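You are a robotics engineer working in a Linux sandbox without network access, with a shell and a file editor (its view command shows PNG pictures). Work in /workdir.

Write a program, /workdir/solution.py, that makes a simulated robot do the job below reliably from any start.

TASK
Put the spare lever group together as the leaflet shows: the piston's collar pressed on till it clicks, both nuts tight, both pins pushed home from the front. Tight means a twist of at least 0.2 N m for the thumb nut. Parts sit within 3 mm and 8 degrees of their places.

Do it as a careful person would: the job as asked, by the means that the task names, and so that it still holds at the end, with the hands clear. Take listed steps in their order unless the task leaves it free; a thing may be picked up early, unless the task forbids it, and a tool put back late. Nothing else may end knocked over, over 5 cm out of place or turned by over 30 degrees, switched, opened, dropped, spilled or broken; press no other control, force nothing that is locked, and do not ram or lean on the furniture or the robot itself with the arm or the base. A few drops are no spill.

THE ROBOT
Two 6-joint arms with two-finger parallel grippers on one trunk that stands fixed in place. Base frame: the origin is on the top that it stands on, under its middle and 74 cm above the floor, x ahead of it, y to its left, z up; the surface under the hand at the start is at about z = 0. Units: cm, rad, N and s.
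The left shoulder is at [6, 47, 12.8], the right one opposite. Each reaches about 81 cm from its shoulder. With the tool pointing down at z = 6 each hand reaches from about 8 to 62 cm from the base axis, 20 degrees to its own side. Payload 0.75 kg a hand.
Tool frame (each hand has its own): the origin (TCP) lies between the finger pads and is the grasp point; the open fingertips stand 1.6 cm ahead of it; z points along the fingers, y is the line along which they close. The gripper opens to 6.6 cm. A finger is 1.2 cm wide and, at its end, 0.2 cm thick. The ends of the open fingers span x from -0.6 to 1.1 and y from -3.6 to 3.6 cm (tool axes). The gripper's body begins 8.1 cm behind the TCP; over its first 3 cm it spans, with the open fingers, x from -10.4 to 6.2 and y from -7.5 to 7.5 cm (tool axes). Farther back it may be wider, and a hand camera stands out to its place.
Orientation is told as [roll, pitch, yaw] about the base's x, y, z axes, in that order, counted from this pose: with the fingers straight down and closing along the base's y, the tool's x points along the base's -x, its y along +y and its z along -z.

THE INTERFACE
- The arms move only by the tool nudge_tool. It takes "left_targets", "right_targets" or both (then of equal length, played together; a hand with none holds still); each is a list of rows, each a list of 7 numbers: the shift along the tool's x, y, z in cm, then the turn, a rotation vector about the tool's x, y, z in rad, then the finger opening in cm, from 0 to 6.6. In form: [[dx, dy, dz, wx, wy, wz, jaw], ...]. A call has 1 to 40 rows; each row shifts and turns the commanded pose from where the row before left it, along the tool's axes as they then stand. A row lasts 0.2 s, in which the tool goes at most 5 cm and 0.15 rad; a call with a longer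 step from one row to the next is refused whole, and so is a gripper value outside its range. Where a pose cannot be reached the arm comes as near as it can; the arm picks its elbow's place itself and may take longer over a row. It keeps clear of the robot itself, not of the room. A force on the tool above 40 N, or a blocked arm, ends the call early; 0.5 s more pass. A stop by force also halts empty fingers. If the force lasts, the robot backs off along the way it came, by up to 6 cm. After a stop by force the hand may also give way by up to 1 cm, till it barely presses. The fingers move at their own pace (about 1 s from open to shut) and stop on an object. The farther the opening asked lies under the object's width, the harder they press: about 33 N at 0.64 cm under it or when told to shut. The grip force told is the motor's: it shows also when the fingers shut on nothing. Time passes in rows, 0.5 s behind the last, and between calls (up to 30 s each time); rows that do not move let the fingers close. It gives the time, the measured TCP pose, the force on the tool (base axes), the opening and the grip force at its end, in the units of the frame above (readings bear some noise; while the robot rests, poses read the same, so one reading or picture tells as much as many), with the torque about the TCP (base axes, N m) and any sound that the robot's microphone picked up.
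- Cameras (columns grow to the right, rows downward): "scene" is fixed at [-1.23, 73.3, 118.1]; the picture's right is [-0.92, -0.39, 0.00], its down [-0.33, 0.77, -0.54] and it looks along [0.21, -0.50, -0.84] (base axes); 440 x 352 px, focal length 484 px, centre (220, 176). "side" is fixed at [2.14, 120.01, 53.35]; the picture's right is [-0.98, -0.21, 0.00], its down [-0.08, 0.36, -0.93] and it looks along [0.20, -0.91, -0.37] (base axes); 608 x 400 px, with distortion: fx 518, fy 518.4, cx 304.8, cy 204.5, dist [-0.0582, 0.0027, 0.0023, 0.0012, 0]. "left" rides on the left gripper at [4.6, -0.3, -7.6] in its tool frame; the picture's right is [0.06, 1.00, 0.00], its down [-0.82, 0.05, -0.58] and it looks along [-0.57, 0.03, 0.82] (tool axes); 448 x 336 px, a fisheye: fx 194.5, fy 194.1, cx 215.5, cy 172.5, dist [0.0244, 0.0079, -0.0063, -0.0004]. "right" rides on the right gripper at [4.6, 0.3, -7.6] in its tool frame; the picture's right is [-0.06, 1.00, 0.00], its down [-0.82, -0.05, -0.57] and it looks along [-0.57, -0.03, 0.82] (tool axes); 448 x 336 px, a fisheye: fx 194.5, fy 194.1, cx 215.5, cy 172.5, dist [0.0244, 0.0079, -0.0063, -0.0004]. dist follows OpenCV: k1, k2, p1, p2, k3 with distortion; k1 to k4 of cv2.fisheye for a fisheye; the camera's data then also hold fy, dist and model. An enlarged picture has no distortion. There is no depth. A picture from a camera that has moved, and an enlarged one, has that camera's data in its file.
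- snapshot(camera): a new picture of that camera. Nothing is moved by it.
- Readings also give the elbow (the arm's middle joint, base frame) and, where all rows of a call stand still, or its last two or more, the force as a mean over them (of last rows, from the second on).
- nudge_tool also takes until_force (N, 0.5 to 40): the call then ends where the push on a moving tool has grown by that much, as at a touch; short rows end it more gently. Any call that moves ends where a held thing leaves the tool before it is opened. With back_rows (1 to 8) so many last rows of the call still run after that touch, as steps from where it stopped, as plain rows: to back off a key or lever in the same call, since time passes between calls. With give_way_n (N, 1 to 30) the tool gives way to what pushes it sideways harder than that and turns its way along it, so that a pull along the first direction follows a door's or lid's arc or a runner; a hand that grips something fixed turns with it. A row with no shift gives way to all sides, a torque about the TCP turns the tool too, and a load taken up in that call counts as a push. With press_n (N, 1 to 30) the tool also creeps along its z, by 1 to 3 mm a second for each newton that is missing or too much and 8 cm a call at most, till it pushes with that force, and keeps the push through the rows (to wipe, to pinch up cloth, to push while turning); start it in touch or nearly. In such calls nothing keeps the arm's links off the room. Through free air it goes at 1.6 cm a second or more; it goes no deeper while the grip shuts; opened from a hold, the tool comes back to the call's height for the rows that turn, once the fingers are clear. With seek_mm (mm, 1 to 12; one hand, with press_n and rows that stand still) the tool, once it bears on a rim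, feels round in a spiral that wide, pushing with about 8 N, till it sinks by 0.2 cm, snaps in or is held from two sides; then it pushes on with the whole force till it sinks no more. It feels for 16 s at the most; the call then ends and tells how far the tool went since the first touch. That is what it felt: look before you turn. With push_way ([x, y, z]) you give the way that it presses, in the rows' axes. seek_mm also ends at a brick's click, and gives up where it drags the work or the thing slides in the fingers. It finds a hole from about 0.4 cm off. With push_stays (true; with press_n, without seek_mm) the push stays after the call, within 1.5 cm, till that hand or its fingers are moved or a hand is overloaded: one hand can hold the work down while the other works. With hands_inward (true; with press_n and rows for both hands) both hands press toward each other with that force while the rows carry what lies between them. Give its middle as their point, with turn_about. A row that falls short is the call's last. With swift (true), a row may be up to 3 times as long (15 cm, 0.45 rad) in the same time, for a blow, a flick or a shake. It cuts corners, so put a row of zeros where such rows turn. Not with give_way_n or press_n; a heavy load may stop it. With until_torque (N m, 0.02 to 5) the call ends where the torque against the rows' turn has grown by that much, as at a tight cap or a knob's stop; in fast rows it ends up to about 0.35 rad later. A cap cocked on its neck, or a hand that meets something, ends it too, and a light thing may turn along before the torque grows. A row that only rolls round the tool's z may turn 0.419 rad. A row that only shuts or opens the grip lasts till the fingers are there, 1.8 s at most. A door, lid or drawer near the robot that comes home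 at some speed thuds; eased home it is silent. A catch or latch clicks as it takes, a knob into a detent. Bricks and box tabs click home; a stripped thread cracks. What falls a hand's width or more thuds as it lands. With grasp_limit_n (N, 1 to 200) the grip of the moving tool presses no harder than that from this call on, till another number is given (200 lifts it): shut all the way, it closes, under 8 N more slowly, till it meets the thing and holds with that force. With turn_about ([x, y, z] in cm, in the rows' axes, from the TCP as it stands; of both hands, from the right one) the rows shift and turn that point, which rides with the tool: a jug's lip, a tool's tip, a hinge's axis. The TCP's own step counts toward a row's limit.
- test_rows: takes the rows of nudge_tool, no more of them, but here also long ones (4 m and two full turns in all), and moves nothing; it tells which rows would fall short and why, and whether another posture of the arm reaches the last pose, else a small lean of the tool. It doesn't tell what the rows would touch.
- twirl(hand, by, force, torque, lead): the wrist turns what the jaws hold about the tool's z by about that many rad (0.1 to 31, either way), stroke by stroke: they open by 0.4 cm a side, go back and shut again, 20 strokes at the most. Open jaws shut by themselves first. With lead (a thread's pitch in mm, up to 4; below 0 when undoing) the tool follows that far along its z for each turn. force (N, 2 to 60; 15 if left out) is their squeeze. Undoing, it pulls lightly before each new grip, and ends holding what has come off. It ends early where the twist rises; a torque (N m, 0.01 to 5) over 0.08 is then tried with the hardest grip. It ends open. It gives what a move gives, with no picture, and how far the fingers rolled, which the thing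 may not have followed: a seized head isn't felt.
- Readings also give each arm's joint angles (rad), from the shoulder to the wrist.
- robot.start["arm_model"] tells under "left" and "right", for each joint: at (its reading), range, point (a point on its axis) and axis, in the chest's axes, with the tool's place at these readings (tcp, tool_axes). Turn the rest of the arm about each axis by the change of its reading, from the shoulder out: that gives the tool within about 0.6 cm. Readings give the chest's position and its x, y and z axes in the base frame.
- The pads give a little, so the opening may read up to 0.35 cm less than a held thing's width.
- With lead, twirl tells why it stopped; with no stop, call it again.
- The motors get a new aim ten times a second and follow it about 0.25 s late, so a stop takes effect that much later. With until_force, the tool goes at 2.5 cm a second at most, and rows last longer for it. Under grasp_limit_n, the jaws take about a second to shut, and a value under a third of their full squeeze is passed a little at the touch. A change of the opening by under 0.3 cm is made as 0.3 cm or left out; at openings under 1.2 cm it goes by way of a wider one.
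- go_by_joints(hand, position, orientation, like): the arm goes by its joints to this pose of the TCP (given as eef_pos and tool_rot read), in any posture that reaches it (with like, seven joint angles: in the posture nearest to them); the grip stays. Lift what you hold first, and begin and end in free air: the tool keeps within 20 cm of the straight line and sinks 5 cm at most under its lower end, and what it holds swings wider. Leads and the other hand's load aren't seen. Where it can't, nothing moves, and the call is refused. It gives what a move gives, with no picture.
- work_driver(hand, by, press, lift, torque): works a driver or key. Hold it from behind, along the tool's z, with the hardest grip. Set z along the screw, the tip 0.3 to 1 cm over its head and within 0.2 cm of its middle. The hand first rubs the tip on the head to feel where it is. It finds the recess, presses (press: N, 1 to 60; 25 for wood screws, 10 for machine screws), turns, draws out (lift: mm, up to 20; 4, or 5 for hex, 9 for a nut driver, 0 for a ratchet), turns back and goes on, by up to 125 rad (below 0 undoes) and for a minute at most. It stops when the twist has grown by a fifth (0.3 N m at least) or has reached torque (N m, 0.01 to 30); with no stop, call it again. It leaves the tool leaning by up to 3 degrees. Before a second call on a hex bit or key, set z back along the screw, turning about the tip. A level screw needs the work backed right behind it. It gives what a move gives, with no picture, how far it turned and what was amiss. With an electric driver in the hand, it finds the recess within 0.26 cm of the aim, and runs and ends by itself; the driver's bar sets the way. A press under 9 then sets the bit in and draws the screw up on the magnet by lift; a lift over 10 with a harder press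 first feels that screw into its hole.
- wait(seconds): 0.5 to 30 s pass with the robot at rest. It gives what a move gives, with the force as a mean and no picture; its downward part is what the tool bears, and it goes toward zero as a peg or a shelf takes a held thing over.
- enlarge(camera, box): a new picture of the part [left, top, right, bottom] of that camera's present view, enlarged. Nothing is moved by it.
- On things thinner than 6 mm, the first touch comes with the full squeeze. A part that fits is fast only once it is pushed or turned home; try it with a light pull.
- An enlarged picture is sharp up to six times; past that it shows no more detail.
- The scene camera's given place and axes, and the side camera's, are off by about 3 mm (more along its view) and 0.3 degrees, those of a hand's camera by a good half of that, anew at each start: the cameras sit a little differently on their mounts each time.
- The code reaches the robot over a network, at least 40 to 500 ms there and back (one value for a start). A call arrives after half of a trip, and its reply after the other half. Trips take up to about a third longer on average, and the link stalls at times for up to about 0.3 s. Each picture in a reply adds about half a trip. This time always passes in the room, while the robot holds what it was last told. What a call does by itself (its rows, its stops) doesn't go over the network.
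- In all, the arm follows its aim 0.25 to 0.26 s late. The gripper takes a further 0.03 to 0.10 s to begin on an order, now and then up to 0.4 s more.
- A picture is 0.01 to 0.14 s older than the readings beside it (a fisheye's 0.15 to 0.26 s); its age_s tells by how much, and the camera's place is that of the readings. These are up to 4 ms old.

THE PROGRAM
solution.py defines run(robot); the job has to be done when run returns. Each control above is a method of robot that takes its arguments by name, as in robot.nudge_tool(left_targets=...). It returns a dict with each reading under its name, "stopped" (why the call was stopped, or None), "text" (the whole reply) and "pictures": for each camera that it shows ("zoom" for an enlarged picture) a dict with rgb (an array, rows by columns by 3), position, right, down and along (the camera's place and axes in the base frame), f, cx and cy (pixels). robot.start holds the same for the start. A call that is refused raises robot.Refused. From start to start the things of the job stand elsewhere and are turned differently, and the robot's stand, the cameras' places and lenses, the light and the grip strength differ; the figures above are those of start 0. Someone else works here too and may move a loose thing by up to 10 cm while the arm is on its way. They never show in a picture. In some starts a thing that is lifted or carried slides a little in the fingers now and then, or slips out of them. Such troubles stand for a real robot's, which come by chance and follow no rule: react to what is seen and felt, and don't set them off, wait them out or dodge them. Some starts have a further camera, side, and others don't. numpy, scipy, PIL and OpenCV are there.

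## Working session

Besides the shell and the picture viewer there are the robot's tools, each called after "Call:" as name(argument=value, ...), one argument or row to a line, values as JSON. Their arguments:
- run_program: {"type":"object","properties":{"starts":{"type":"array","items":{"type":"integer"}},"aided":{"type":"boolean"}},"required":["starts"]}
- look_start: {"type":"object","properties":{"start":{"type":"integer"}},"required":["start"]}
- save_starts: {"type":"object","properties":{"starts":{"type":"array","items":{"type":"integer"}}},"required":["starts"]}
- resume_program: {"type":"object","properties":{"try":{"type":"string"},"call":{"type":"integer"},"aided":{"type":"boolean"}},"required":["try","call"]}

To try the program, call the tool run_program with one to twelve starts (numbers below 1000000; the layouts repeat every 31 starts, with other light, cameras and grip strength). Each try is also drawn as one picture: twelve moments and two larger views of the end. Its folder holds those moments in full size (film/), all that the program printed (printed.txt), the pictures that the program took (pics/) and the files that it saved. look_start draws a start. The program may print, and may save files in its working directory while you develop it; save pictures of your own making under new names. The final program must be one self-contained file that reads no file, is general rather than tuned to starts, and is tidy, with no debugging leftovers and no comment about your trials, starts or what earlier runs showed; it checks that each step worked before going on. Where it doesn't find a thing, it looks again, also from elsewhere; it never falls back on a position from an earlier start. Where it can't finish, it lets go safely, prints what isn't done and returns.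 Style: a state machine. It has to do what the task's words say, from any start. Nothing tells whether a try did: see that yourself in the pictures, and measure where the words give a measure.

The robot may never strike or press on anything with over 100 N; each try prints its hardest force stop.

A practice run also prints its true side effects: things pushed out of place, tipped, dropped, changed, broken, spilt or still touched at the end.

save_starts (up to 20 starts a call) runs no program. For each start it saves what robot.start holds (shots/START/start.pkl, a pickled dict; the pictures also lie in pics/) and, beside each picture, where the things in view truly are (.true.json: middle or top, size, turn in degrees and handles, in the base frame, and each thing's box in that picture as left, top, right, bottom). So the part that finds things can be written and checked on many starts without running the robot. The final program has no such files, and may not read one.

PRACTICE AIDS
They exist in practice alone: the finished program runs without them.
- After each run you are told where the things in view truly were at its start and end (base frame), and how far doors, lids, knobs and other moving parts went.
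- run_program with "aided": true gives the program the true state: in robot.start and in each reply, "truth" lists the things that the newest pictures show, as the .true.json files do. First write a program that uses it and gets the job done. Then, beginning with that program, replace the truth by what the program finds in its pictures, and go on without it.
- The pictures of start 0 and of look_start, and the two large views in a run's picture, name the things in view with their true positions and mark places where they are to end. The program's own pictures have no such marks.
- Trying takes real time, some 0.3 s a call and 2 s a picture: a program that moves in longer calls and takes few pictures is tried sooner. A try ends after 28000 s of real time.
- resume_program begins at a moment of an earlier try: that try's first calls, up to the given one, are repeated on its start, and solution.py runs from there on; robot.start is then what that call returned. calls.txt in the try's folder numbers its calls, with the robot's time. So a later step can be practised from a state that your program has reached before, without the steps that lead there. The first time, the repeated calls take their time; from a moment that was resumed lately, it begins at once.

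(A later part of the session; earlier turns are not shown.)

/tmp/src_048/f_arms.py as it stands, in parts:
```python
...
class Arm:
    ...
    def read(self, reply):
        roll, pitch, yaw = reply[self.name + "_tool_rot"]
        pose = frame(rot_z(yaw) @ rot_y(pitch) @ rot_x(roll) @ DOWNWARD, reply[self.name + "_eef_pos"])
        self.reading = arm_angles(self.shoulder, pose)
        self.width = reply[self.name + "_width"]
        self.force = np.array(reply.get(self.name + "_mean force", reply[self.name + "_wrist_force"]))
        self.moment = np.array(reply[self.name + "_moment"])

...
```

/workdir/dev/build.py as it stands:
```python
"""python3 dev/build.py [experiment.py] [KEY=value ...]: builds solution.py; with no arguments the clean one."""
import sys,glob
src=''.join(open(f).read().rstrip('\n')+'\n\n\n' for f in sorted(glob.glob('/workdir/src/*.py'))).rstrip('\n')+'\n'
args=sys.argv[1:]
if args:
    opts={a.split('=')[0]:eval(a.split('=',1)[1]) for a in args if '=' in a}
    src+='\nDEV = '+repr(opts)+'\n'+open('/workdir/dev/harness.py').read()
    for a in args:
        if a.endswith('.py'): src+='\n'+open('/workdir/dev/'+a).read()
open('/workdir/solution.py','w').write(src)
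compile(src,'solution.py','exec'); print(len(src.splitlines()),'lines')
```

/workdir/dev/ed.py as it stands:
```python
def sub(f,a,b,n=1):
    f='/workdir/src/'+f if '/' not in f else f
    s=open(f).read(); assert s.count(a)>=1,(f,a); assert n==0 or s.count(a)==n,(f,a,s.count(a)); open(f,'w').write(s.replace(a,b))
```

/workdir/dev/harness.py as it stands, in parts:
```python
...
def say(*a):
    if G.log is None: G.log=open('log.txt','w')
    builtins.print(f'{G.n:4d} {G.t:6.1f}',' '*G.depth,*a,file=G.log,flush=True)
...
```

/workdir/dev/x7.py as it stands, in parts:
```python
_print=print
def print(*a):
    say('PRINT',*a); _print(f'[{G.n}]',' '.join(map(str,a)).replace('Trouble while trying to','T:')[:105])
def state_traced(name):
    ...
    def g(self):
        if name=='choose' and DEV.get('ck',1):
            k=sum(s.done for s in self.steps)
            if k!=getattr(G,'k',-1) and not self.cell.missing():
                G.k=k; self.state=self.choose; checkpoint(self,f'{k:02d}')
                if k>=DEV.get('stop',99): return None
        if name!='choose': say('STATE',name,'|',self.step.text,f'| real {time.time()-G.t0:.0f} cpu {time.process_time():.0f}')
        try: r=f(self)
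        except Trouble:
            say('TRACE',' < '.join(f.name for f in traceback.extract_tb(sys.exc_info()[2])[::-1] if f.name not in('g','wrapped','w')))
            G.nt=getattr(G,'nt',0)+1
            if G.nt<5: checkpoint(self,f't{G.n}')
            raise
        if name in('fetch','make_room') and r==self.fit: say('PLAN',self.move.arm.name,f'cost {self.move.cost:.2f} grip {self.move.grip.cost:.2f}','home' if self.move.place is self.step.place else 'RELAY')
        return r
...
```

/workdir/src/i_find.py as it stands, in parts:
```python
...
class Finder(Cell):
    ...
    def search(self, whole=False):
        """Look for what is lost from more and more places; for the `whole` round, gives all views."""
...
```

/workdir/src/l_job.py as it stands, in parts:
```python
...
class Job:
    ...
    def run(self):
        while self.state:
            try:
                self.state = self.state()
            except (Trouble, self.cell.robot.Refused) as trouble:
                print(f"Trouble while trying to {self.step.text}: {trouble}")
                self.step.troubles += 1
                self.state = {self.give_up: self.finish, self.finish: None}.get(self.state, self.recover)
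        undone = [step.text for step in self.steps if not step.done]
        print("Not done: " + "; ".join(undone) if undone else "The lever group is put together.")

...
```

View /workdir/runs/063_start208/film.png

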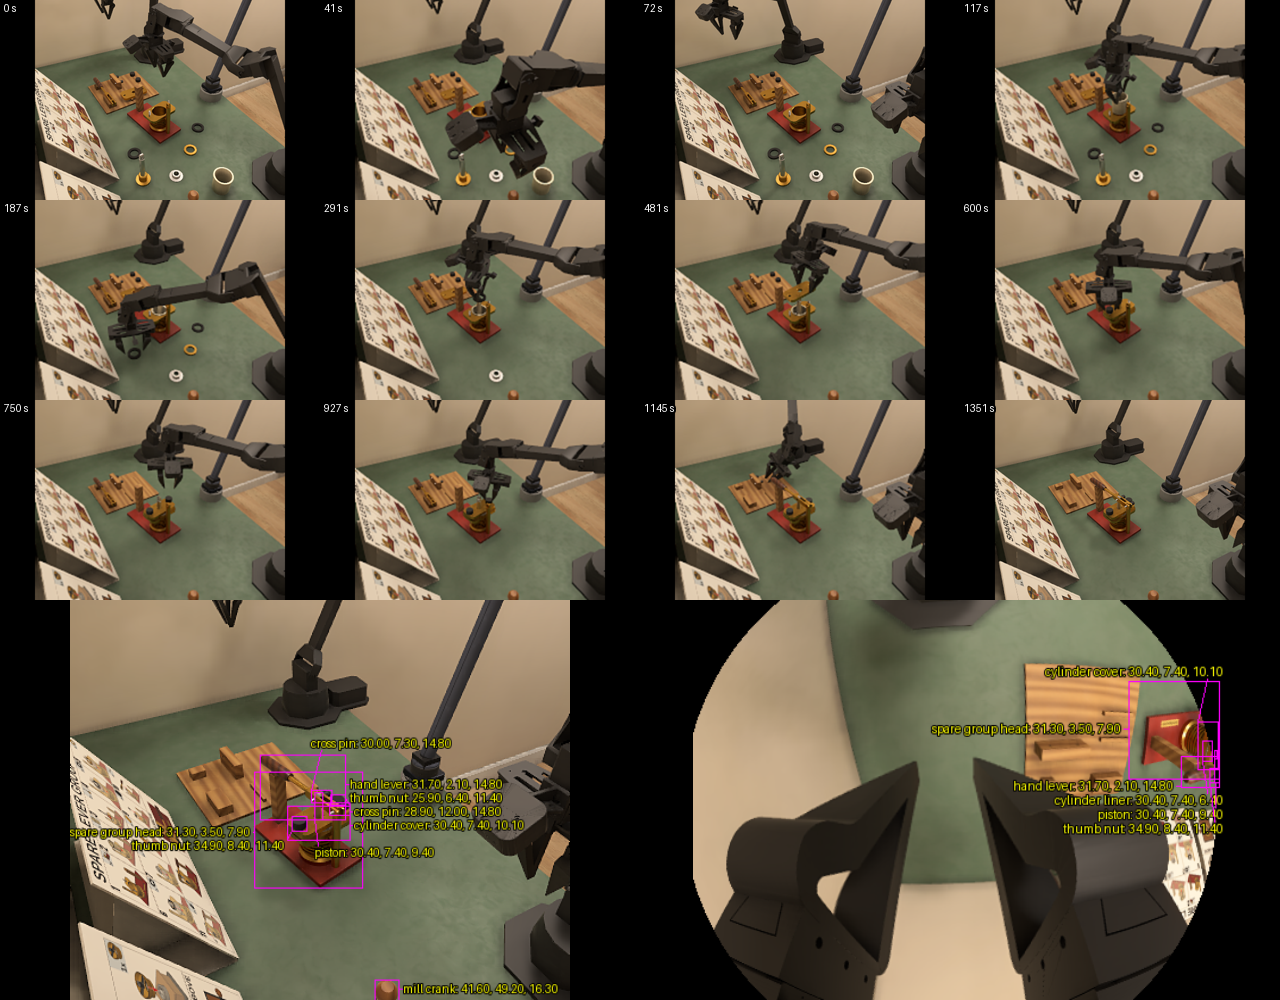

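```bash
cd /workdir; ls; ls runs/063_start208/film; ls dev
```

```text
dev
pics
runs
shots
solution.py
src
start0
00_0s.png
01_41s.png
02_72s.png
03_117s.png
04_187s.png
05_291s.png
06_481s.png
07_600s.png
08_750s.png
09_927s.png
10_1145s.png
11_1351s.png
ab.py
ab2.py
ba0.py
base0.py
build.py
c1.py
c2.py
c3.py
c4.py
c5.py
cl.py
clean_0310.py
clean_0500.py
e2.py
e3.py
e4.py
e5.py
ed.py
em1.py
em2.py
expl.py
f1.py
fb.py
fin.py
fin2.py
fr1.py
fr2.py
fr3.py
fr4.py
fr5.py
fr6.py
fr7.py
fr8.py
g1.py
gridview.py
harness.py
kin0.py
lay.py
lev.py
lg.sh
lint.py
lq.sh
lv.py
models_p.py
mont.py
n1.py
nuts.py
off.py
p1.py
pa.py
push.py
rv.py
s1.py
s2.py
s3.py
s4.py
s5.py
s6.py
s7.py
s8.py
s9.py
sb.py
smoke.py
tb.py
tools.py
tr.py
tw.py
x1.py
x11.py
x2.py
x3.py
x4.py
x5.py
x6.py
x7.py
x8.py
x9.py
```

```bash
cd /workdir && ls -la pics | head -60; ls pics | wc -l
```

```text
total 8
drwxr-xr-x 2 agent agent 4096 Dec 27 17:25 .
drwxr-xr-x 8 agent agent 4096 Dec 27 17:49 ..
0
```

```bash
cd /workdir && ls /tmp/*.png /tmp/*.jpg 2>/dev/null | head -50; ls runs | head -12; ls runs/001*/ runs/001*/pics runs/002*/pics | head -80
```

```text
/tmp/leaf4.png
/tmp/leaf_left.png
/tmp/leaf_scene.png
/tmp/leaf_side.png
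/tmp/m.png
/tmp/m1.png
/tmp/m2.png
/tmp/n0.png
/tmp/n1.png
/tmp/n2.png
/tmp/s0.png
/tmp/s1.png
/tmp/scenes0.png
/tmp/scenes1.png
/tmp/scenes2.png
003_start0
004_start16
005_start16
006_start10
007_start10
007_start16
007_start3
008_start16
009_start0
010_start0
010_start5
010_start9ls: cannot access 'runs/001*/': No such file or directory
ls: cannot access 'runs/001*/pics': No such file or directory
ls: cannot access 'runs/002*/pics': No such file or directory
```

View /tmp/leaf_left.png

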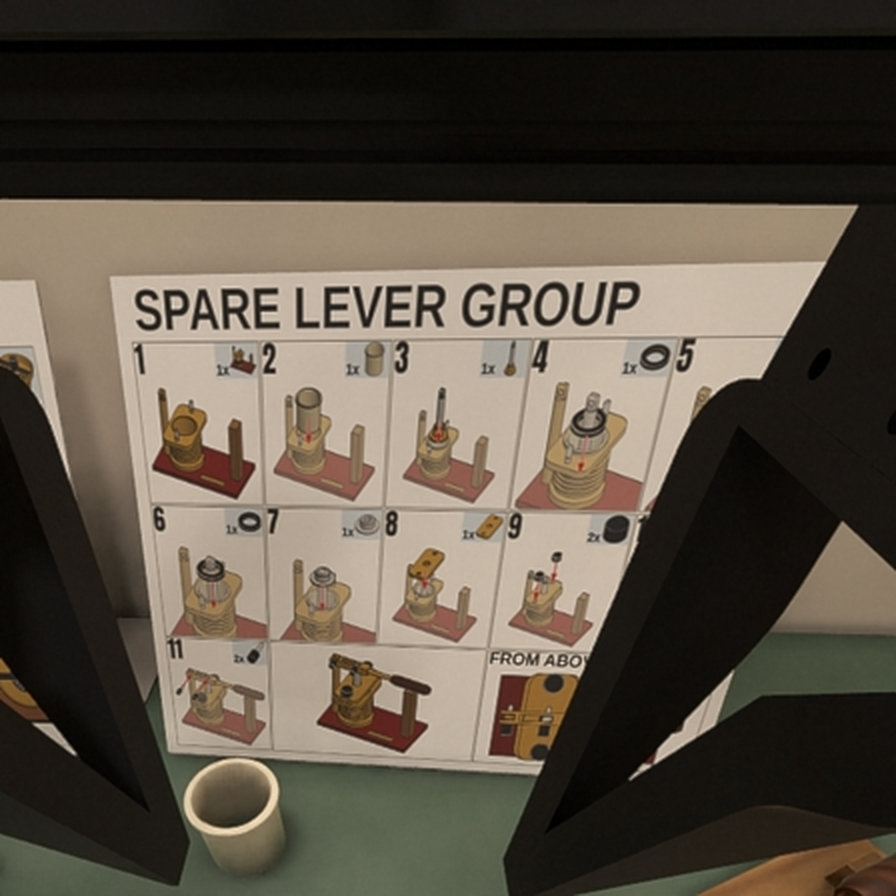

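View /tmp/leaf4.png

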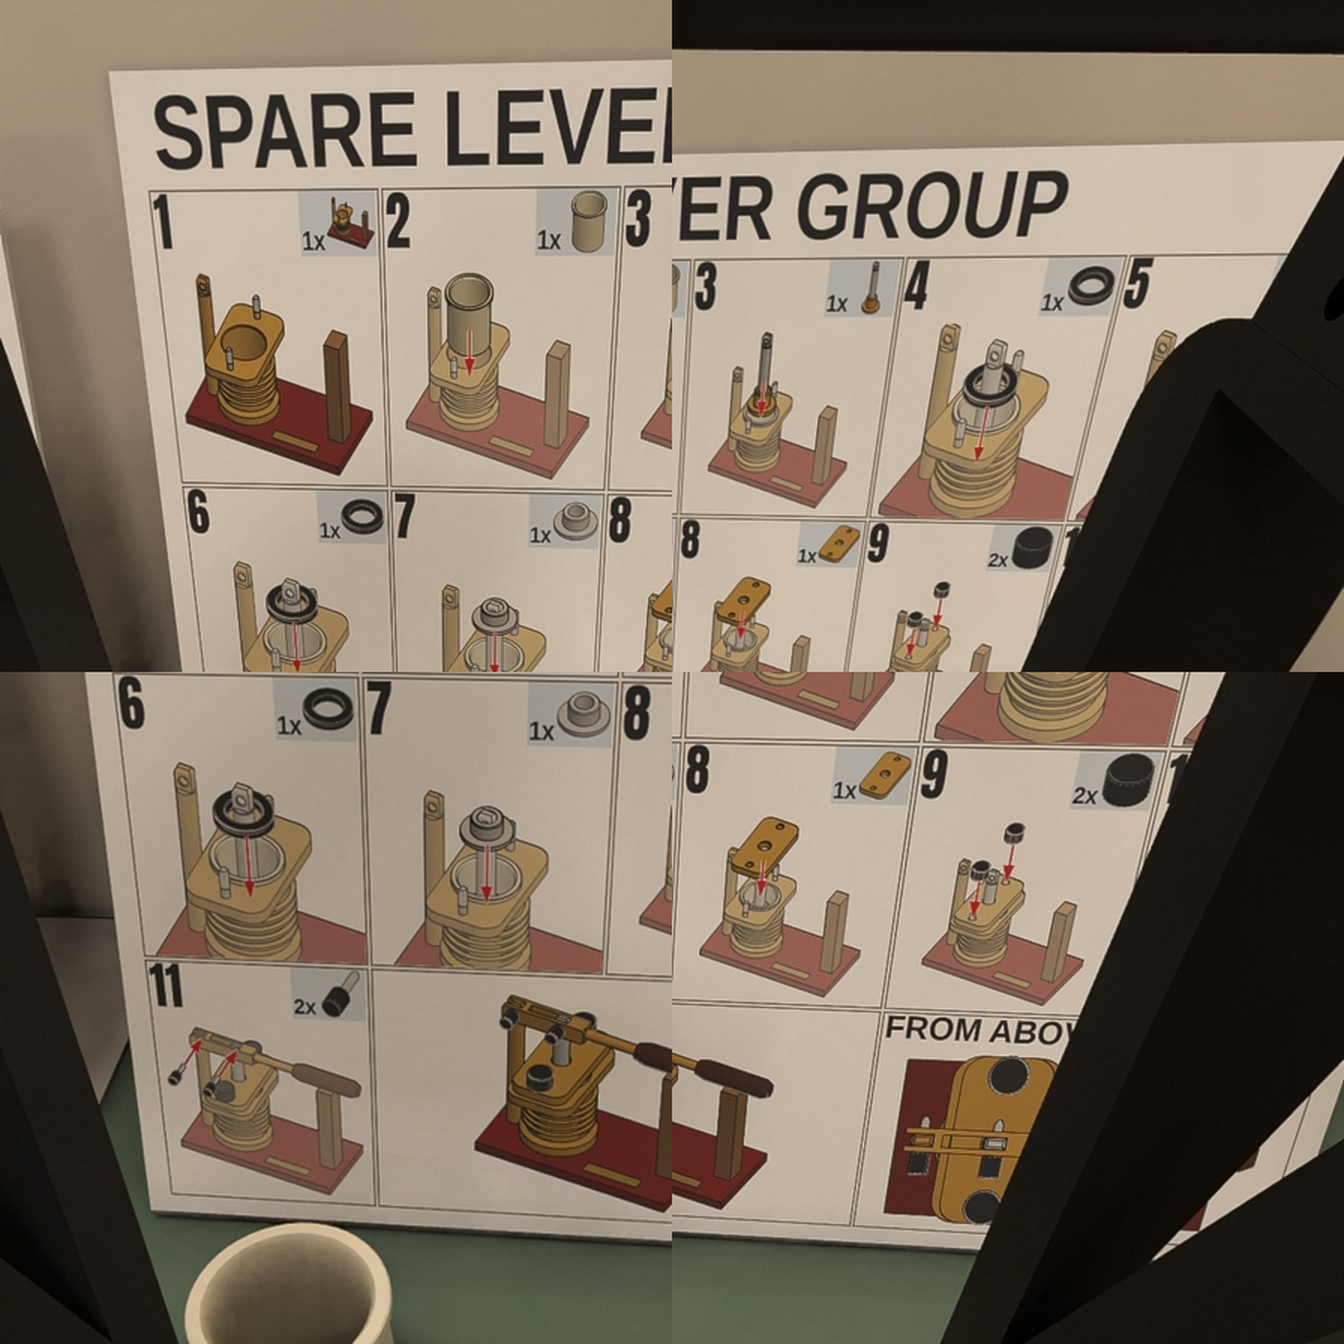

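```bash
cd /workdir && python3 - <<'E'
import glob,re,collections
C=collections.Counter(); ex={}
for f in sorted(glob.glob('runs/06[03]*/log.txt')+glob.glob('runs/05[568]*/log.txt')):
    st=''
    for l in open(f,errors='ignore'):
        m=re.search(r'STATE (\w+) \| ([^|]*)\|',l)
        if m: st=m.group(1)+' '+m.group(2)
        m=re.search(r"'(heard[^']*)'",l)
        if m:
            k=(st,re.sub(r'[\d.]+','#',m.group(1))[:110]); C[k]+=1
for k,v in sorted(C.items()): print(v,k)
E
```

```text
60 ('fasten press the collar till it clicks ', 'heard: snap')
1 ('fit put the cover on ', 'heard: thud')
1 ('recover put the piston in ', 'heard: thud')
```

```bash
cd /workdir && python3 - <<'E'
exec(open('dev/ed.py').read())
sub('l_job.py','except (Trouble, self.cell.robot.Refused) as trouble:','except Exception as trouble:')
E
sed -i 's/except Trouble:\n            say(.TRACE/XX/' dev/x7.py && python3 - <<'E'
s=open('/workdir/dev/x7.py').read()
s=s.replace("""        except Trouble:
            say('TRACE',""","""        except Exception as e_:
            if not isinstance(e_,Trouble): say('BUG',traceback.format_exc()); _print('BUG',repr(e_))
            say('TRACE',""")
open('/workdir/dev/x7.py','w').write(s)
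E
python3 dev/build.py x7.py tries=5
```

```text
2983 lines
```

Call:
run_program(
  starts=[212,213,214,215,216,217,218,219,220,221,222,223],
  aided=true,
)

```text
start 212: the program ran to its end; ended at 1507 s after 888 calls; force stops 0; side effects: none; picture: runs/064_start212/film.png
truly, at the start (base frame, cm): spare group head middle [30.5, 3.4, 7.9], turned -97.0 degrees; cylinder liner middle [40.3, 21.3, 3.2], turned -108.0 degrees; piston middle [43.5, 34.2, 6.4], turned 19.0 degrees; piston seal middle [14.7, 12.0, 0.4], turned 95.0 degrees; piston seal middle [13.2, 26.6, 0.4], turned -2.0 degrees; spacer ring middle [26.4, 35.5, 0.4], turned -110.0 degrees; cylinder cover middle [27.0, -18.6, 2.3], turned -90.0 degrees; hand lever middle [38.5, -25.2, 3.9], turned -90.0 degrees; cross pin middle [29.9, -28.1, 3.4], turned -90.0 degrees; cross pin middle [29.9, -33.1, 3.4], turned -90.0 degrees; piston collar middle [24.8, 23.4, 0.8], turned -59.0 degrees; thumb nut middle [20.0, -27.6, 1.6], turned -90.0 degrees; thumb nut middle [20.0, -33.6, 1.6], turned -90.0 degrees; lever group leaflet middle [56.8, 1.5, 13.3], turned -89.0 degrees; parts board middle [29.5, -25.1, 2.4], turned -90.0 degrees
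truly, at the end (base frame, cm): spare group head middle [30.5, 3.4, 7.9], turned -97.0 degrees; cylinder liner middle [31.0, 7.3, 6.4], turned 6.0 degrees; piston middle [31.0, 7.3, 9.4], turned -97.0 degrees; piston seal middle [31.0, 7.3, 4.2], turned 105.0 degrees; piston seal middle [31.0, 7.3, 5.8], turned -23.0 degrees; spacer ring middle [31.0, 7.4, 5.0], turned -144.0 degrees; cylinder cover middle [30.9, 7.3, 10.1], turned 83.0 degrees; hand lever middle [30.4, 1.9, 14.8], turned -97.0 degrees; cross pin middle [31.2, 12.1, 14.8], turned -90.0 degrees; cross pin middle [30.6, 7.3, 14.8], turned -92.0 degrees; piston collar middle [31.0, 7.3, 7.1], turned -69.0 degrees; thumb nut middle [26.4, 7.9, 11.4], turned -179.0 degrees; thumb nut middle [35.5, 6.8, 11.4], turned -163.0 degrees; mill crank middle [36.6, 49.2, 16.3], turned -90.0 degrees; crank nut middle [36.6, 53.4, 16.3], turned -90.0 degrees; mill hopper middle [36.6, 53.4, 11.5], turned -90.0 degrees
[173] T: put the first seal on: the grip on the seal is 4.19 cm wide
[888] The lever group is put together.
calls 888 t 1506.5 real 1085 cpu 105

start 213: the program ran to its end; ended at 1575 s after 917 calls; force stops 0; side effects: none; picture: runs/064_start213/film.png
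truly, at the start (base frame, cm): spare group head middle [27.1, -0.5, 7.9], turned 177.0 degrees; cylinder liner middle [41.5, 16.3, 3.2], turned 63.0 degrees; piston middle [42.5, 25.5, 6.4], turned -111.0 degrees; piston seal middle [23.5, 39.2, 0.4], turned -142.0 degrees; piston seal middle [16.3, 16.6, 0.4], turned -166.0 degrees; spacer ring middle [30.7, 26.1, 0.4], turned 108.0 degrees; cylinder cover middle [25.3, -17.4, 2.3], turned -88.0 degrees; hand lever middle [37.0, -23.6, 3.9], turned -88.0 degrees; cross pin middle [28.4, -26.8, 3.4], turned -88.0 degrees; cross pin middle [28.6, -31.8, 3.4], turned -88.0 degrees; piston collar middle [30.9, 12.6, 0.8], turned 46.0 degrees; thumb nut middle [19.6, -25.0, 1.6], turned 177.0 degrees; thumb nut middle [20.0, -34.3, 1.6], turned -102.0 degrees; parts board middle [28.0, -23.8, 2.4], turned -88.0 degrees; lever group leaflet middle [59.2, 3.4, 13.3], turned -90.0 degrees
truly, at the end (base frame, cm): spare group head middle [27.1, -0.5, 7.9], turned 177.0 degrees; cylinder liner middle [31.0, -0.6, 6.4], turned 77.0 degrees; piston middle [31.0, -0.6, 9.4], turned 177.0 degrees; piston seal middle [31.0, -0.7, 4.2], turned 101.0 degrees; piston seal middle [31.0, -0.6, 5.8], turned -104.0 degrees; spacer ring middle [31.0, -0.7, 5.0], turned 129.0 degrees; cylinder cover middle [31.0, -0.6, 10.1], turned 177.0 degrees; hand lever middle [25.6, -0.4, 14.8], turned 177.0 degrees; cross pin middle [35.9, -0.5, 14.8], turned -173.0 degrees; cross pin middle [31.1, -0.2, 14.8], turned 175.0 degrees; piston collar middle [31.0, -0.6, 7.1], turned 45.0 degrees; thumb nut middle [30.8, -5.3, 11.4], turned 124.0 degrees; thumb nut middle [31.3, 3.9, 11.4], turned -105.0 degrees; mill crank middle [36.6, 49.2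, 16.3], turned -90.0 degrees; crank nut middle [36.6, 53.4, 16.3], turned -90.0 degrees; mill hopper middle [36.6, 53.4, 11.5], turned -90.0 degrees
[204] T: put the spacer ring on: the spacer ring is not where it was
[260] T: put the second seal on: the grip on the seal is 4.19 cm wide
[917] The lever group is put together.
calls 917 t 1574.7 real 1103 cpu 103

start 214: the program ran to its end; ended at 1412 s after 884 calls; force stops 0; side effects: none; picture: runs/064_start214/film.png
truly, at the start (base frame, cm): spare group head middle [24.3, -4.6, 7.9], turned 2.0 degrees; cylinder liner middle [12.3, 10.4, 3.2], turned 110.0 degrees; piston middle [43.8, 22.2, 6.4], turned -31.0 degrees; piston seal middle [19.8, 20.1, 0.4], turned 170.0 degrees; piston seal middle [25.1, 10.8, 0.4], turned -3.0 degrees; spacer ring middle [40.8, -4.0, 0.4], turned 131.0 degrees; cylinder cover middle [22.7, -19.9, 2.3], turned -89.0 degrees; hand lever middle [34.3, -26.3, 3.9], turned -89.0 degrees; cross pin middle [25.8, -29.4, 3.4], turned -89.0 degrees; cross pin middle [25.9, -34.4, 3.4], turned -89.0 degrees; piston collar middle [31.7, 21.1, 0.8], turned 137.0 degrees; thumb nut middle [15.9, -29.1, 1.6], turned -89.0 degrees; thumb nut middle [16.0, -35.1, 1.6], turned -89.0 degrees; crank nut middle [36.6, 48.4, 16.3], turned -90.0 degrees; mill crank middle [36.6, 44.2, 16.3], turned -90.0 degrees; mill hopper middle [36.6, 48.4, 11.5], turned -90.0 degrees
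truly, at the end (base frame, cm): spare group head middle [24.3, -4.6, 7.9], turned 2.0 degrees; cylinder liner middle [20.3, -4.7, 6.4], turned -178.0 degrees; piston middle [20.4, -4.7, 9.4], turned -178.0 degrees; piston seal middle [20.4, -4.7, 5.8], turned -66.0 degrees; piston seal middle [20.3, -4.7, 4.2], turned 69.0 degrees; spacer ring middle [20.4, -4.7, 5.0], turned 146.0 degrees; cylinder cover middle [20.4, -4.7, 10.1], turned -178.0 degrees; hand lever middle [25.8, -4.5, 14.8], turned 2.0 degrees; cross pin middle [15.6, -5.3, 14.8], turned 5.0 degrees; cross pin middle [20.4, -5.1, 14.8], turned 5.0 degrees; piston collar middle [20.4, -4.7, 7.1], turned -113.0 degrees; thumb nut middle [20.5, -9.3, 11.4], turned 140.0 degrees; thumb nut middle [20.2, -0.1, 11.4], turned 165.0 degrees; crank nut middle [36.6, 48.4, 16.3], turned -90.0 degrees; mill crank middle [36.6, 44.2, 16.3], turned -90.0 degrees; mill hopper middle [36.6, 48.4, 11.5], turned -90.0 degrees
[884] The lever group is put together.
calls 884 t 1411.8 real 1089 cpu 109

start 215: the program ran to its end; ended at 1420 s after 885 calls; force stops 0; side effects: none; picture: runs/064_start215/film.png
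truly, at the start (base frame, cm): spare group head middle [31.1, 1.2, 7.9], turned -90.0 degrees; cylinder liner middle [43.3, 20.7, 3.2], turned 120.0 degrees; piston middle [33.7, 29.7, 6.4], turned -71.0 degrees; piston seal middle [15.8, 3.6, 0.4], turned -114.0 degrees; piston seal middle [13.1, -5.2, 0.4], turned -141.0 degrees; spacer ring middle [42.7, -3.1, 0.4], turned -97.0 degrees; cylinder cover middle [28.0, -21.6, 2.3], turned -99.0 degrees; hand lever middle [38.4, -29.9, 3.9], turned -99.0 degrees; cross pin middle [29.4, -31.4, 3.4], turned -99.0 degrees; cross pin middle [28.7, -36.4, 3.4], turned -99.0 degrees; piston collar middle [24.7, 19.6, 0.8], turned -86.0 degrees; thumb nut middle [20.8, -27.9, 1.6], turned 59.0 degrees; thumb nut middle [18.8, -35.3, 1.6], turned -99.0 degrees; crank nut middle [36.6, 48.4, 16.3], turned -90.0 degrees; mill crank middle [36.6, 44.2, 16.3], turned -90.0 degrees; mill hopper middle [36.6, 48.4, 11.5], turned -90.0 degrees
truly, at the end (base frame, cm): spare group head middle [31.1, 1.2, 7.9], turned -90.0 degrees; cylinder liner middle [31.2, 5.1, 6.4], turned 121.0 degrees; piston middle [31.2, 5.1, 9.4], turned 90.0 degrees; piston seal middle [31.2, 5.1, 4.2], turned -110.0 degrees; piston seal middle [31.2, 5.2, 5.8], turned 73.0 degrees; spacer ring middle [31.1, 5.1, 5.0], turned -105.0 degrees; cylinder cover middle [31.1, 5.1, 10.1], turned 90.0 degrees; hand lever middle [31.2, -0.3, 14.8], turned -90.0 degrees; cross pin middle [30.8, 9.9, 14.8], turned -82.0 degrees; cross pin middle [30.8, 5.1, 14.8], turned -87.0 degrees; piston collar middle [31.2, 5.1, 7.1], turned -55.0 degrees; thumb nut middle [26.5, 5.2, 11.4], turned -37.0 degrees; thumb nut middle [35.7, 5.1, 11.4], turned 80.0 degrees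; crank nut middle [36.6, 48.4, 16.3], turned -90.0 degrees; mill crank middle [36.6, 44.2, 16.3], turned -90.0 degrees; mill hopper middle [36.6, 48.4, 11.5], turned -90.0 degrees
[885] The lever group is put together.
calls 885 t 1420.4 real 1054 cpu 95

start 216: the program ran to its end; ended at 1579 s after 958 calls; force stops 0; side effects: none; picture: runs/064_start216/film.png
truly, at the start (base frame, cm): spare group head middle [14.6, 24.3, 7.9], turned 166.0 degrees; cylinder liner middle [36.7, 29.6, 3.2], turned 112.0 degrees; piston middle [45.2, 30.8, 6.4], turned -100.0 degrees; piston seal middle [22.2, 39.5, 0.4], turned -91.0 degrees; piston seal middle [10.8, 1.2, 0.4], turned -136.0 degrees; spacer ring middle [33.1, 13.0, 0.4], turned 45.0 degrees; cylinder cover middle [28.0, -16.3, 2.3], turned -84.0 degrees; hand lever middle [40.2, -21.6, 3.9], turned -84.0 degrees; cross pin middle [32.0, -25.4, 3.4], turned -84.0 degrees; cross pin middle [32.5, -30.4, 3.4], turned -84.0 degrees; piston collar middle [41.0, 12.9, 0.8], turned -118.0 degrees; thumb nut middle [22.1, -26.0, 1.6], turned -84.0 degrees; thumb nut middle [22.7, -32.0, 1.6], turned -84.0 degrees; parts board middle [31.2, -22.5, 2.4], turned -84.0 degrees; mill crank middle [36.6, 49.2, 16.3], turned -90.0 degrees; lever group leaflet middle [59.3, 3.6, 13.3], turned -90.0 degrees
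truly, at the end (base frame, cm): spare group head middle [14.6, 24.3, 7.9], turned 166.0 degrees; cylinder liner middle [18.5, 23.2, 6.4], turned 99.0 degrees; piston middle [18.4, 23.3, 9.4], turned -13.0 degrees; piston seal middle [18.4, 23.3, 5.8], turned 142.0 degrees; piston seal middle [18.4, 23.3, 4.2], turned 99.0 degrees; spacer ring middle [18.4, 23.2, 5.0], turned 54.0 degrees; cylinder cover middle [18.4, 23.3, 10.1], turned 166.0 degrees; hand lever middle [13.1, 24.5, 14.8], turned 167.0 degrees; cross pin middle [23.2, 22.6, 14.8], turned 166.0 degrees; cross pin middle [18.5, 23.7, 14.8], turned 167.0 degrees; piston collar middle [18.4, 23.3, 7.1], turned -92.0 degrees; thumb nut middle [19.6, 27.8, 11.4], turned -119.0 degrees; thumb nut middle [17.4, 18.9, 11.4], turned -97.0 degrees; mill crank middle [36.6, 49.2, 16.3], turned -90.0 degrees; crank nut middle [36.6, 53.4, 16.3], turned -90.0 degrees; mill hopper middle [36.6, 53.4, 11.5], turned -90.0 degrees
[958] The lever group is put together.
calls 958 t 1579.2 real 1114 cpu 96

start 217: the program ran to its end; ended at 1485 s after 850 calls; force stops 0; side effects: none; picture: runs/064_start217/film.png
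truly, at the start (base frame, cm): spare group head middle [27.0, 6.0, 7.9], turned 89.0 degrees; cylinder liner middle [47.2, 15.1, 3.2], turned 58.0 degrees; piston middle [42.8, 34.7, 6.4], turned -104.0 degrees; piston seal middle [23.0, 31.2, 0.4], turned -112.0 degrees; piston seal middle [28.5, 39.6, 0.4], turned -136.0 degrees; spacer ring middle [39.2, 6.1, 0.4], turned 13.0 degrees; cylinder cover middle [29.2, -18.7, 2.3], turned -63.0 degrees; hand lever middle [42.4, -19.5, 3.9], turned -63.0 degrees; cross pin middle [36.0, -26.0, 3.4], turned -63.0 degrees; cross pin middle [38.2, -30.4, 3.4], turned -63.0 degrees; piston collar middle [34.5, 25.3, 0.8], turned -52.0 degrees; thumb nut middle [26.9, -29.9, 1.6], turned -63.0 degrees; thumb nut middle [31.8, -35.2, 1.6], turned 98.0 degrees; parts board middle [34.3, -23.4, 2.4], turned -63.0 degrees; lever group leaflet middle [64.3, 2.2, 13.3], turned -91.0 degrees; mill crank middle [41.6, 49.2, 16.3], turned -90.0 degrees
truly, at the end (base frame, cm): spare group head middle [27.1, 6.0, 7.9], turned 89.0 degrees; cylinder liner middle [27.0, 2.0, 6.4], turned 58.0 degrees; piston middle [27.0, 2.0, 9.4], turned 89.0 degrees; piston seal middle [27.0, 2.0, 4.2], turned -120.0 degrees; piston seal middle [27.0, 2.0, 5.8], turned -143.0 degrees; spacer ring middle [27.0, 2.0, 5.0], turned 29.0 degrees; cylinder cover middle [27.0, 2.0, 10.1], turned 88.0 degrees; hand lever middle [27.0, 7.3, 14.8], turned 89.0 degrees; cross pin middle [27.3, -2.8, 14.8], turned 88.0 degrees; cross pin middle [27.4, 1.9, 14.8], turned 82.0 degrees; piston collar middle [27.0, 2.0, 7.1], turned -75.0 degrees; thumb nut middle [22.4, 2.1, 11.4], turned -87.0 degrees; thumb nut middle [31.6, 1.9, 11.4], turned 76.0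 degrees; mill crank middle [41.6, 49.2, 16.3], turned -90.0 degrees; crank nut middle [41.6, 53.4, 16.3], turned -90.0 degrees; mill hopper middle [41.6, 53.4, 11.5], turned -90.0 degrees
[518] T: run a thumb nut down: the fingers met something beside the thumb nut
[850] The lever group is put together.
calls 850 t 1485.2 real 1042 cpu 83

start 218: the program ran to its end; ended at 1507 s after 965 calls; force stops 0; side effects: none; picture: runs/064_start218/film.png
truly, at the start (base frame, cm): spare group head middle [23.4, 9.0, 7.9], turned -102.0 degrees; cylinder liner middle [47.9, 23.4, 3.2], turned -120.0 degrees; piston middle [44.1, 35.9, 6.4], turned -99.0 degrees; piston seal middle [35.8, 41.3, 0.4], turned -61.0 degrees; piston seal middle [41.5, 12.2, 0.4], turned -152.0 degrees; spacer ring middle [25.0, 39.7, 0.4], turned 92.0 degrees; cylinder cover middle [36.4, -17.5, 2.3], turned -124.0 degrees; hand lever middle [42.3, -29.3, 3.9], turned -124.0 degrees; cross pin middle [33.5, -27.0, 3.4], turned -124.0 degrees; cross pin middle [30.7, -31.1, 3.4], turned -124.0 degrees; piston collar middle [37.1, 26.4, 0.8], turned -92.0 degrees; thumb nut middle [25.6, -21.1, 1.6], turned -124.0 degrees; thumb nut middle [20.6, -26.3, 1.6], turned 165.0 degrees; parts board middle [34.8, -24.3, 2.4], turned -124.0 degrees; lever group leaflet middle [64.2, 3.4, 13.3], turned -90.0 degrees; mill crank middle [41.6, 49.2, 16.3], turned -90.0 degrees
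truly, at the end (base frame, cm): spare group head middle [23.4, 8.9, 7.9], turned -102.0 degrees; cylinder liner middle [24.3, 12.8, 6.4], turned -117.0 degrees; piston middle [24.3, 12.8, 9.4], turned -101.0 degrees; piston seal middle [24.3, 12.8, 4.2], turned 104.0 degrees; spacer ring middle [24.3, 12.8, 5.0], turned 77.0 degrees; cylinder cover middle [24.3, 12.8, 10.1], turned 78.0 degrees; hand lever middle [23.3, 7.5, 14.8], turned -101.0 degrees; cross pin middle [24.8, 17.6, 14.8], turned -102.0 degrees; cross pin middle [23.9, 12.9, 14.8], turned -92.0 degrees; piston collar middle [24.3, 12.8, 7.1], turned -127.0 degrees; thumb nut middle [19.8, 13.8, 11.4], turned -123.0 degrees; thumb nut middle [28.8, 11.9, 11.4], turned -118.0 degrees; mill crank middle [41.6, 49.2, 16.3], turned -90.0 degrees; crank nut middle [41.6, 53.4, 16.3], turned -90.0 degrees; mill hopper middle [41.6, 53.4, 11.5], turned -90.0 degrees; ring burr middle [41.6, 53.4, 8.0], turned -90.0 degrees
[173] T: put the first seal on: the grip on the seal is 4.18 cm wide
[774] T: put a pin in: the pin does not go in
[826] T: put a pin in: the pin does not go in
[965] The lever group is put together.
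calls 965 t 1507.2 real 1150 cpu 110

start 219: the program ran to its end; ended at 1434 s after 906 calls; force stops 0; side effects: none; picture: runs/064_start219/film.png
truly, at the start (base frame, cm): spare group head middle [32.9, 3.6, 7.9], turned -80.0 degrees; cylinder liner middle [21.7, 38.0, 3.2], turned -173.0 degrees; piston middle [49.1, 34.1, 6.4], turned -100.0 degrees; piston seal middle [36.0, 32.9, 0.4], turned 53.0 degrees; piston seal middle [14.2, 13.0, 0.4], turned 42.0 degrees; spacer ring middle [47.2, 20.2, 0.4], turned -112.0 degrees; cylinder cover middle [24.7, -17.2, 2.3], turned -91.0 degrees; hand lever middle [36.1, -23.9, 3.9], turned -91.0 degrees; cross pin middle [27.5, -26.7, 3.4], turned -91.0 degrees; cross pin middle [27.4, -31.7, 3.4], turned -91.0 degrees; piston collar middle [39.5, 22.7, 0.8], turned -121.0 degrees; thumb nut middle [17.3, -24.8, 1.6], turned 13.0 degrees; thumb nut middle [17.5, -32.1, 1.6], turned -91.0 degrees; parts board middle [27.1, -23.7, 2.4], turned -91.0 degrees; lever group leaflet middle [64.5, 4.0, 13.3], turned -89.0 degrees
truly, at the end (base frame, cm): spare group head middle [32.9, 3.6, 7.9], turned -79.0 degrees; cylinder liner middle [32.2, 7.5, 6.4], turned 171.0 degrees; piston middle [32.1, 7.5, 9.4], turned 99.0 degrees; piston seal middle [32.1, 7.5, 4.2], turned 32.0 degrees; piston seal middle [32.1, 7.5, 5.8], turned 68.0 degrees; spacer ring middle [32.1, 7.5, 5.0], turned 140.0 degrees; cylinder cover middle [32.1, 7.5, 10.1], turned 100.0 degrees; hand lever middle [33.1, 2.2, 14.8], turned -80.0 degrees; cross pin middle [30.9, 12.2, 14.8], turned -73.0 degrees; cross pin middle [31.7, 7.4, 14.8], turned -78.0 degrees; piston collar middle [32.1, 7.5, 7.1], turned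 -147.0 degrees; thumb nut middle [27.6, 6.7, 11.4], turned -41.0 degrees; thumb nut middle [36.7, 8.4, 11.4], turned -22.0 degrees; mill crank middle [41.6, 49.2, 16.3], turned -90.0 degrees; crank nut middle [41.6, 53.4, 16.3], turned -90.0 degrees; mill hopper middle [41.6, 53.4, 11.5], turned -90.0 degrees
[201] T: put the spacer ring on: the spacer ring is not where it was
[906] The lever group is put together.
calls 906 t 1433.5 real 1090 cpu 104

start 220: the program ran to its end; ended at 1311 s after 848 calls; force stops 0; side effects: none; picture: runs/064_start220/film.png
truly, at the start (base frame, cm): spare group head middle [36.1, -8.2, 7.9], turned -179.0 degrees; cylinder liner middle [37.7, 19.5, 3.2], turned 19.0 degrees; piston middle [47.3, 18.3, 6.4], turned -106.0 degrees; piston seal middle [18.4, 26.0, 0.4], turned -177.0 degrees; piston seal middle [25.3, 3.7, 0.4], turned -72.0 degrees; spacer ring middle [45.9, 10.0, 0.4], turned -158.0 degrees; cylinder cover middle [27.8, -27.5, 2.3], turned -93.0 degrees; hand lever middle [39.0, -34.7, 3.9], turned -93.0 degrees; cross pin middle [30.2, -37.1, 3.4], turned -93.0 degrees; cross pin middle [30.0, -42.1, 3.4], turned -93.0 degrees; piston collar middle [38.9, 2.8, 0.8], turned -80.0 degrees; thumb nut middle [20.4, -36.2, 1.6], turned -93.0 degrees; thumb nut middle [19.3, -43.9, 1.6], turned -27.0 degrees; crank nut middle [41.6, 43.4, 16.3], turned -90.0 degrees; mill crank middle [41.6, 39.2, 16.3], turned -90.0 degrees; mill hopper middle [41.6, 43.4, 11.5], turned -90.0 degrees
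truly, at the end (base frame, cm): spare group head middle [36.1, -8.3, 7.9], turned -179.0 degrees; cylinder liner middle [40.1, -8.1, 6.4], turned -67.0 degrees; piston middle [40.1, -8.1, 9.4], turned -179.0 degrees; piston seal middle [40.1, -8.2, 5.8], turned 88.0 degrees; piston seal middle [40.1, -8.1, 4.2], turned -131.0 degrees; spacer ring middle [40.1, -8.1, 5.0], turned 137.0 degrees; cylinder cover middle [40.1, -8.1, 10.1], turned -179.0 degrees; hand lever middle [34.6, -8.3, 14.8], turned -179.0 degrees; cross pin middle [44.9, -7.6, 14.8], turned -24.0 degrees; cross pin middle [40.0, -7.7, 14.8], turned -28.0 degrees; piston collar middle [40.1, -8.1, 7.1], turned -17.0 degrees; thumb nut middle [40.2, -12.8, 11.4], turned -69.0 degrees; thumb nut middle [40.0, -3.6, 11.4], turned 105.0 degrees; crank nut middle [41.6, 43.4, 16.3], turned -90.0 degrees; mill crank middle [41.6, 39.2, 16.3], turned -90.0 degrees; mill hopper middle [41.6, 43.4, 11.5], turned -90.0 degrees
[96] T: put the liner in: the liner is not where it was
[848] The lever group is put together.
calls 848 t 1311.1 real 999 cpu 88

start 221: the program ran to its end; ended at 1363 s after 856 calls; force stops 0; side effects: none; picture: runs/064_start221/film.png
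truly, at the start (base frame, cm): spare group head middle [30.5, 7.2, 7.9], turned -99.0 degrees; cylinder liner middle [44.3, 16.4, 3.2], turned -71.0 degrees; piston middle [49.2, 34.8, 6.4], turned -64.0 degrees; piston seal middle [23.7, 31.1, 0.4], turned 146.0 degrees; piston seal middle [17.0, 0.6, 0.4], turned -157.0 degrees; spacer ring middle [45.0, 5.6, 0.4], turned 44.0 degrees; cylinder cover middle [27.8, -16.8, 2.3], turned -109.0 degrees; hand lever middle [36.5, -26.8, 3.9], turned -109.0 degrees; cross pin middle [27.4, -26.8, 3.4], turned -109.0 degrees; cross pin middle [25.8, -31.5, 3.4], turned -109.0 degrees; piston collar middle [32.0, 26.3, 0.8], turned 108.0 degrees; thumb nut middle [18.2, -23.1, 1.6], turned -109.0 degrees; thumb nut middle [16.3, -28.8, 1.6], turned -109.0 degrees; parts board middle [28.0, -23.8, 2.4], turned -109.0 degrees; lever group leaflet middle [62.7, -1.2, 13.3], turned -91.0 degrees; mill crank middle [41.6, 49.2, 16.3], turned -90.0 degrees
truly, at the end (base frame, cm): spare group head middle [30.5, 7.2, 7.9], turned -99.0 degrees; cylinder liner middle [31.1, 11.2, 6.4], turned -79.0 degrees; piston middle [31.1, 11.1, 9.4], turned 81.0 degrees; piston seal middle [31.1, 11.2, 5.8], turned -123.0 degrees; piston seal middle [31.1, 11.1, 4.2], turned -123.0 degrees; spacer ring middle [31.1, 11.2, 5.0], turned 38.0 degrees; cylinder cover middle [31.1, 11.1, 10.1], turned 81.0 degrees; hand lever middle [30.4, 5.8, 14.8], turned -98.0 degrees; cross pin middle [31.4, 16.0, 14.8], turned -91.0 degrees; cross pin middle [30.7, 11.2, 14.8], turned -95.0 degrees; piston collar middle [31.1, 11.1, 7.1], turned 85.0 degrees; thumb nut middle [26.5, 11.9, 11.4], turned -80.0 degrees; thumb nut middle [35.6, 10.5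, 11.4], turned -60.0 degrees; mill crank middle [41.6, 49.2, 16.3], turned -90.0 degrees; crank nut middle [41.6, 53.4, 16.3], turned -90.0 degrees; mill hopper middle [41.6, 53.4, 11.5], turned -90.0 degrees
[165] T: put the first seal on: the seal is not where it was
[856] The lever group is put together.
calls 856 t 1363.2 real 1031 cpu 103

start 222: the program ran to its end; ended at 1500 s after 934 calls; force stops 0; side effects: none; picture: runs/064_start222/film.png
truly, at the start (base frame, cm): spare group head middle [36.8, -7.1, 7.9], turned 12.0 degrees; cylinder liner middle [37.6, 12.2, 3.2], turned 84.0 degrees; piston middle [43.7, 23.6, 6.4], turned -108.0 degrees; piston seal middle [21.6, 22.0, 0.4], turned 66.0 degrees; piston seal middle [13.9, 1.3, 0.4], turned -15.0 degrees; spacer ring middle [30.5, 26.8, 0.4], turned 137.0 degrees; cylinder cover middle [35.6, -24.0, 2.3], turned -95.0 degrees; hand lever middle [46.5, -31.5, 3.9], turned -95.0 degrees; cross pin middle [37.7, -33.7, 3.4], turned -95.0 degrees; cross pin middle [37.3, -38.7, 3.4], turned -95.0 degrees; piston collar middle [25.7, 14.2, 0.8], turned -96.0 degrees; thumb nut middle [26.0, -31.9, 1.6], turned 175.0 degrees; thumb nut middle [27.4, -38.4, 1.6], turned -95.0 degrees; crank nut middle [41.6, 43.4, 16.3], turned -90.0 degrees; mill crank middle [41.6, 39.2, 16.3], turned -90.0 degrees; mill hopper middle [41.6, 43.4, 11.5], turned -90.0 degrees
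truly, at the end (base frame, cm): spare group head middle [36.8, -7.1, 7.9], turned 12.0 degrees; cylinder liner middle [32.9, -7.9, 6.4], turned -173.0 degrees; piston middle [33.0, -7.9, 9.4], turned 12.0 degrees; piston seal middle [33.0, -7.9, 5.8], turned -151.0 degrees; piston seal middle [32.9, -7.9, 4.2], turned -89.0 degrees; spacer ring middle [32.9, -7.9, 5.0], turned 32.0 degrees; cylinder cover middle [33.0, -7.9, 10.1], turned -168.0 degrees; hand lever middle [38.2, -6.7, 14.8], turned 13.0 degrees; cross pin middle [28.3, -9.4, 14.8], turned 13.0 degrees; cross pin middle [33.0, -8.3, 14.8], turned 12.0 degrees; piston collar middle [33.0, -7.9, 7.1], turned -55.0 degrees; thumb nut middle [33.9, -12.4, 11.4], turned 25.0 degrees; thumb nut middle [32.0, -3.4, 11.4], turned -51.0 degrees; crank nut middle [41.6, 43.4, 16.3], turned -90.0 degrees; mill crank middle [41.6, 39.2, 16.3], turned -90.0 degrees; mill hopper middle [41.6, 43.4, 11.5], turned -90.0 degrees
[95] T: put the liner in: the liner is not where it was
[290] T: put the spacer ring on: the left arm stopped in row 11 (left hand): the held thing left the tool; the 
[293] T: put the spacer ring on: the left arm fell short
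[934] The lever group is put together.
calls 934 t 1500.3 real 1115 cpu 105

start 223: the program ran to its end; ended at 1411 s after 865 calls; force stops 0; side effects: none; picture: runs/064_start223/film.png
truly, at the start (base frame, cm): spare group head middle [23.3, -0.9, 7.9], turned -154.0 degrees; cylinder liner middle [38.3, 18.1, 3.2], turned 11.0 degrees; piston middle [42.7, 27.5, 6.4], turned -118.0 degrees; piston seal middle [15.1, 18.6, 0.4], turned 135.0 degrees; piston seal middle [41.1, -0.8, 0.4], turned 45.0 degrees; spacer ring middle [25.9, 31.8, 0.4], turned 49.0 degrees; cylinder cover middle [22.0, -18.7, 2.3], turned -96.0 degrees; hand lever middle [32.8, -26.4, 3.9], turned -96.0 degrees; cross pin middle [23.9, -28.4, 3.4], turned -96.0 degrees; cross pin middle [23.4, -33.4, 3.4], turned -96.0 degrees; piston collar middle [25.2, 15.9, 0.8], turned -120.0 degrees; thumb nut middle [14.2, -26.9, 1.6], turned -96.0 degrees; thumb nut middle [13.6, -32.9, 1.6], turned -96.0 degrees; crank nut middle [36.6, 48.4, 16.3], turned -90.0 degrees; mill crank middle [36.6, 44.2, 16.3], turned -90.0 degrees; mill hopper middle [36.6, 48.4, 11.5], turned -90.0 degrees
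truly, at the end (base frame, cm): spare group head middle [23.3, -0.9, 7.9], turned -155.0 degrees; cylinder liner middle [27.0, 0.8, 6.4], turned -145.0 degrees; piston middle [26.9, 0.7, 9.4], turned -154.0 degrees; piston seal middle [27.0, 0.7, 5.8], turned -147.0 degrees; piston seal middle [26.9, 0.8, 4.2], turned 25.0 degrees; spacer ring middle [26.9, 0.8, 5.0], turned 26.0 degrees; cylinder cover middle [26.9, 0.8, 10.1], turned -155.0 degrees; hand lever middle [22.1, -1.7, 14.8], turned -154.0 degrees; cross pin middle [31.1, 3.2, 14.8], turned -153.0 degrees; cross pin middle [26.7, 1.1, 14.8], turned -151.0 degrees; piston collar middle [26.9, 0.7, 7.1], turned -66.0 degrees; thumb nut middle [25.0, 5.0, 11.4], turned -97.0 degrees; thumb nut middle [28.9, -3.3, 11.4], turned 163.0 degrees; crank nut middle [36.6, 48.4, 16.3], turned -90.0 degrees; mill crank middle [36.6, 44.2, 16.3], turned -90.0 degrees; mill hopper middle [36.6, 48.4, 11.5], turned -90.0 degrees
[865] The lever group is put together.
calls 865 t 1410.6 real 1049 cpu 104
```

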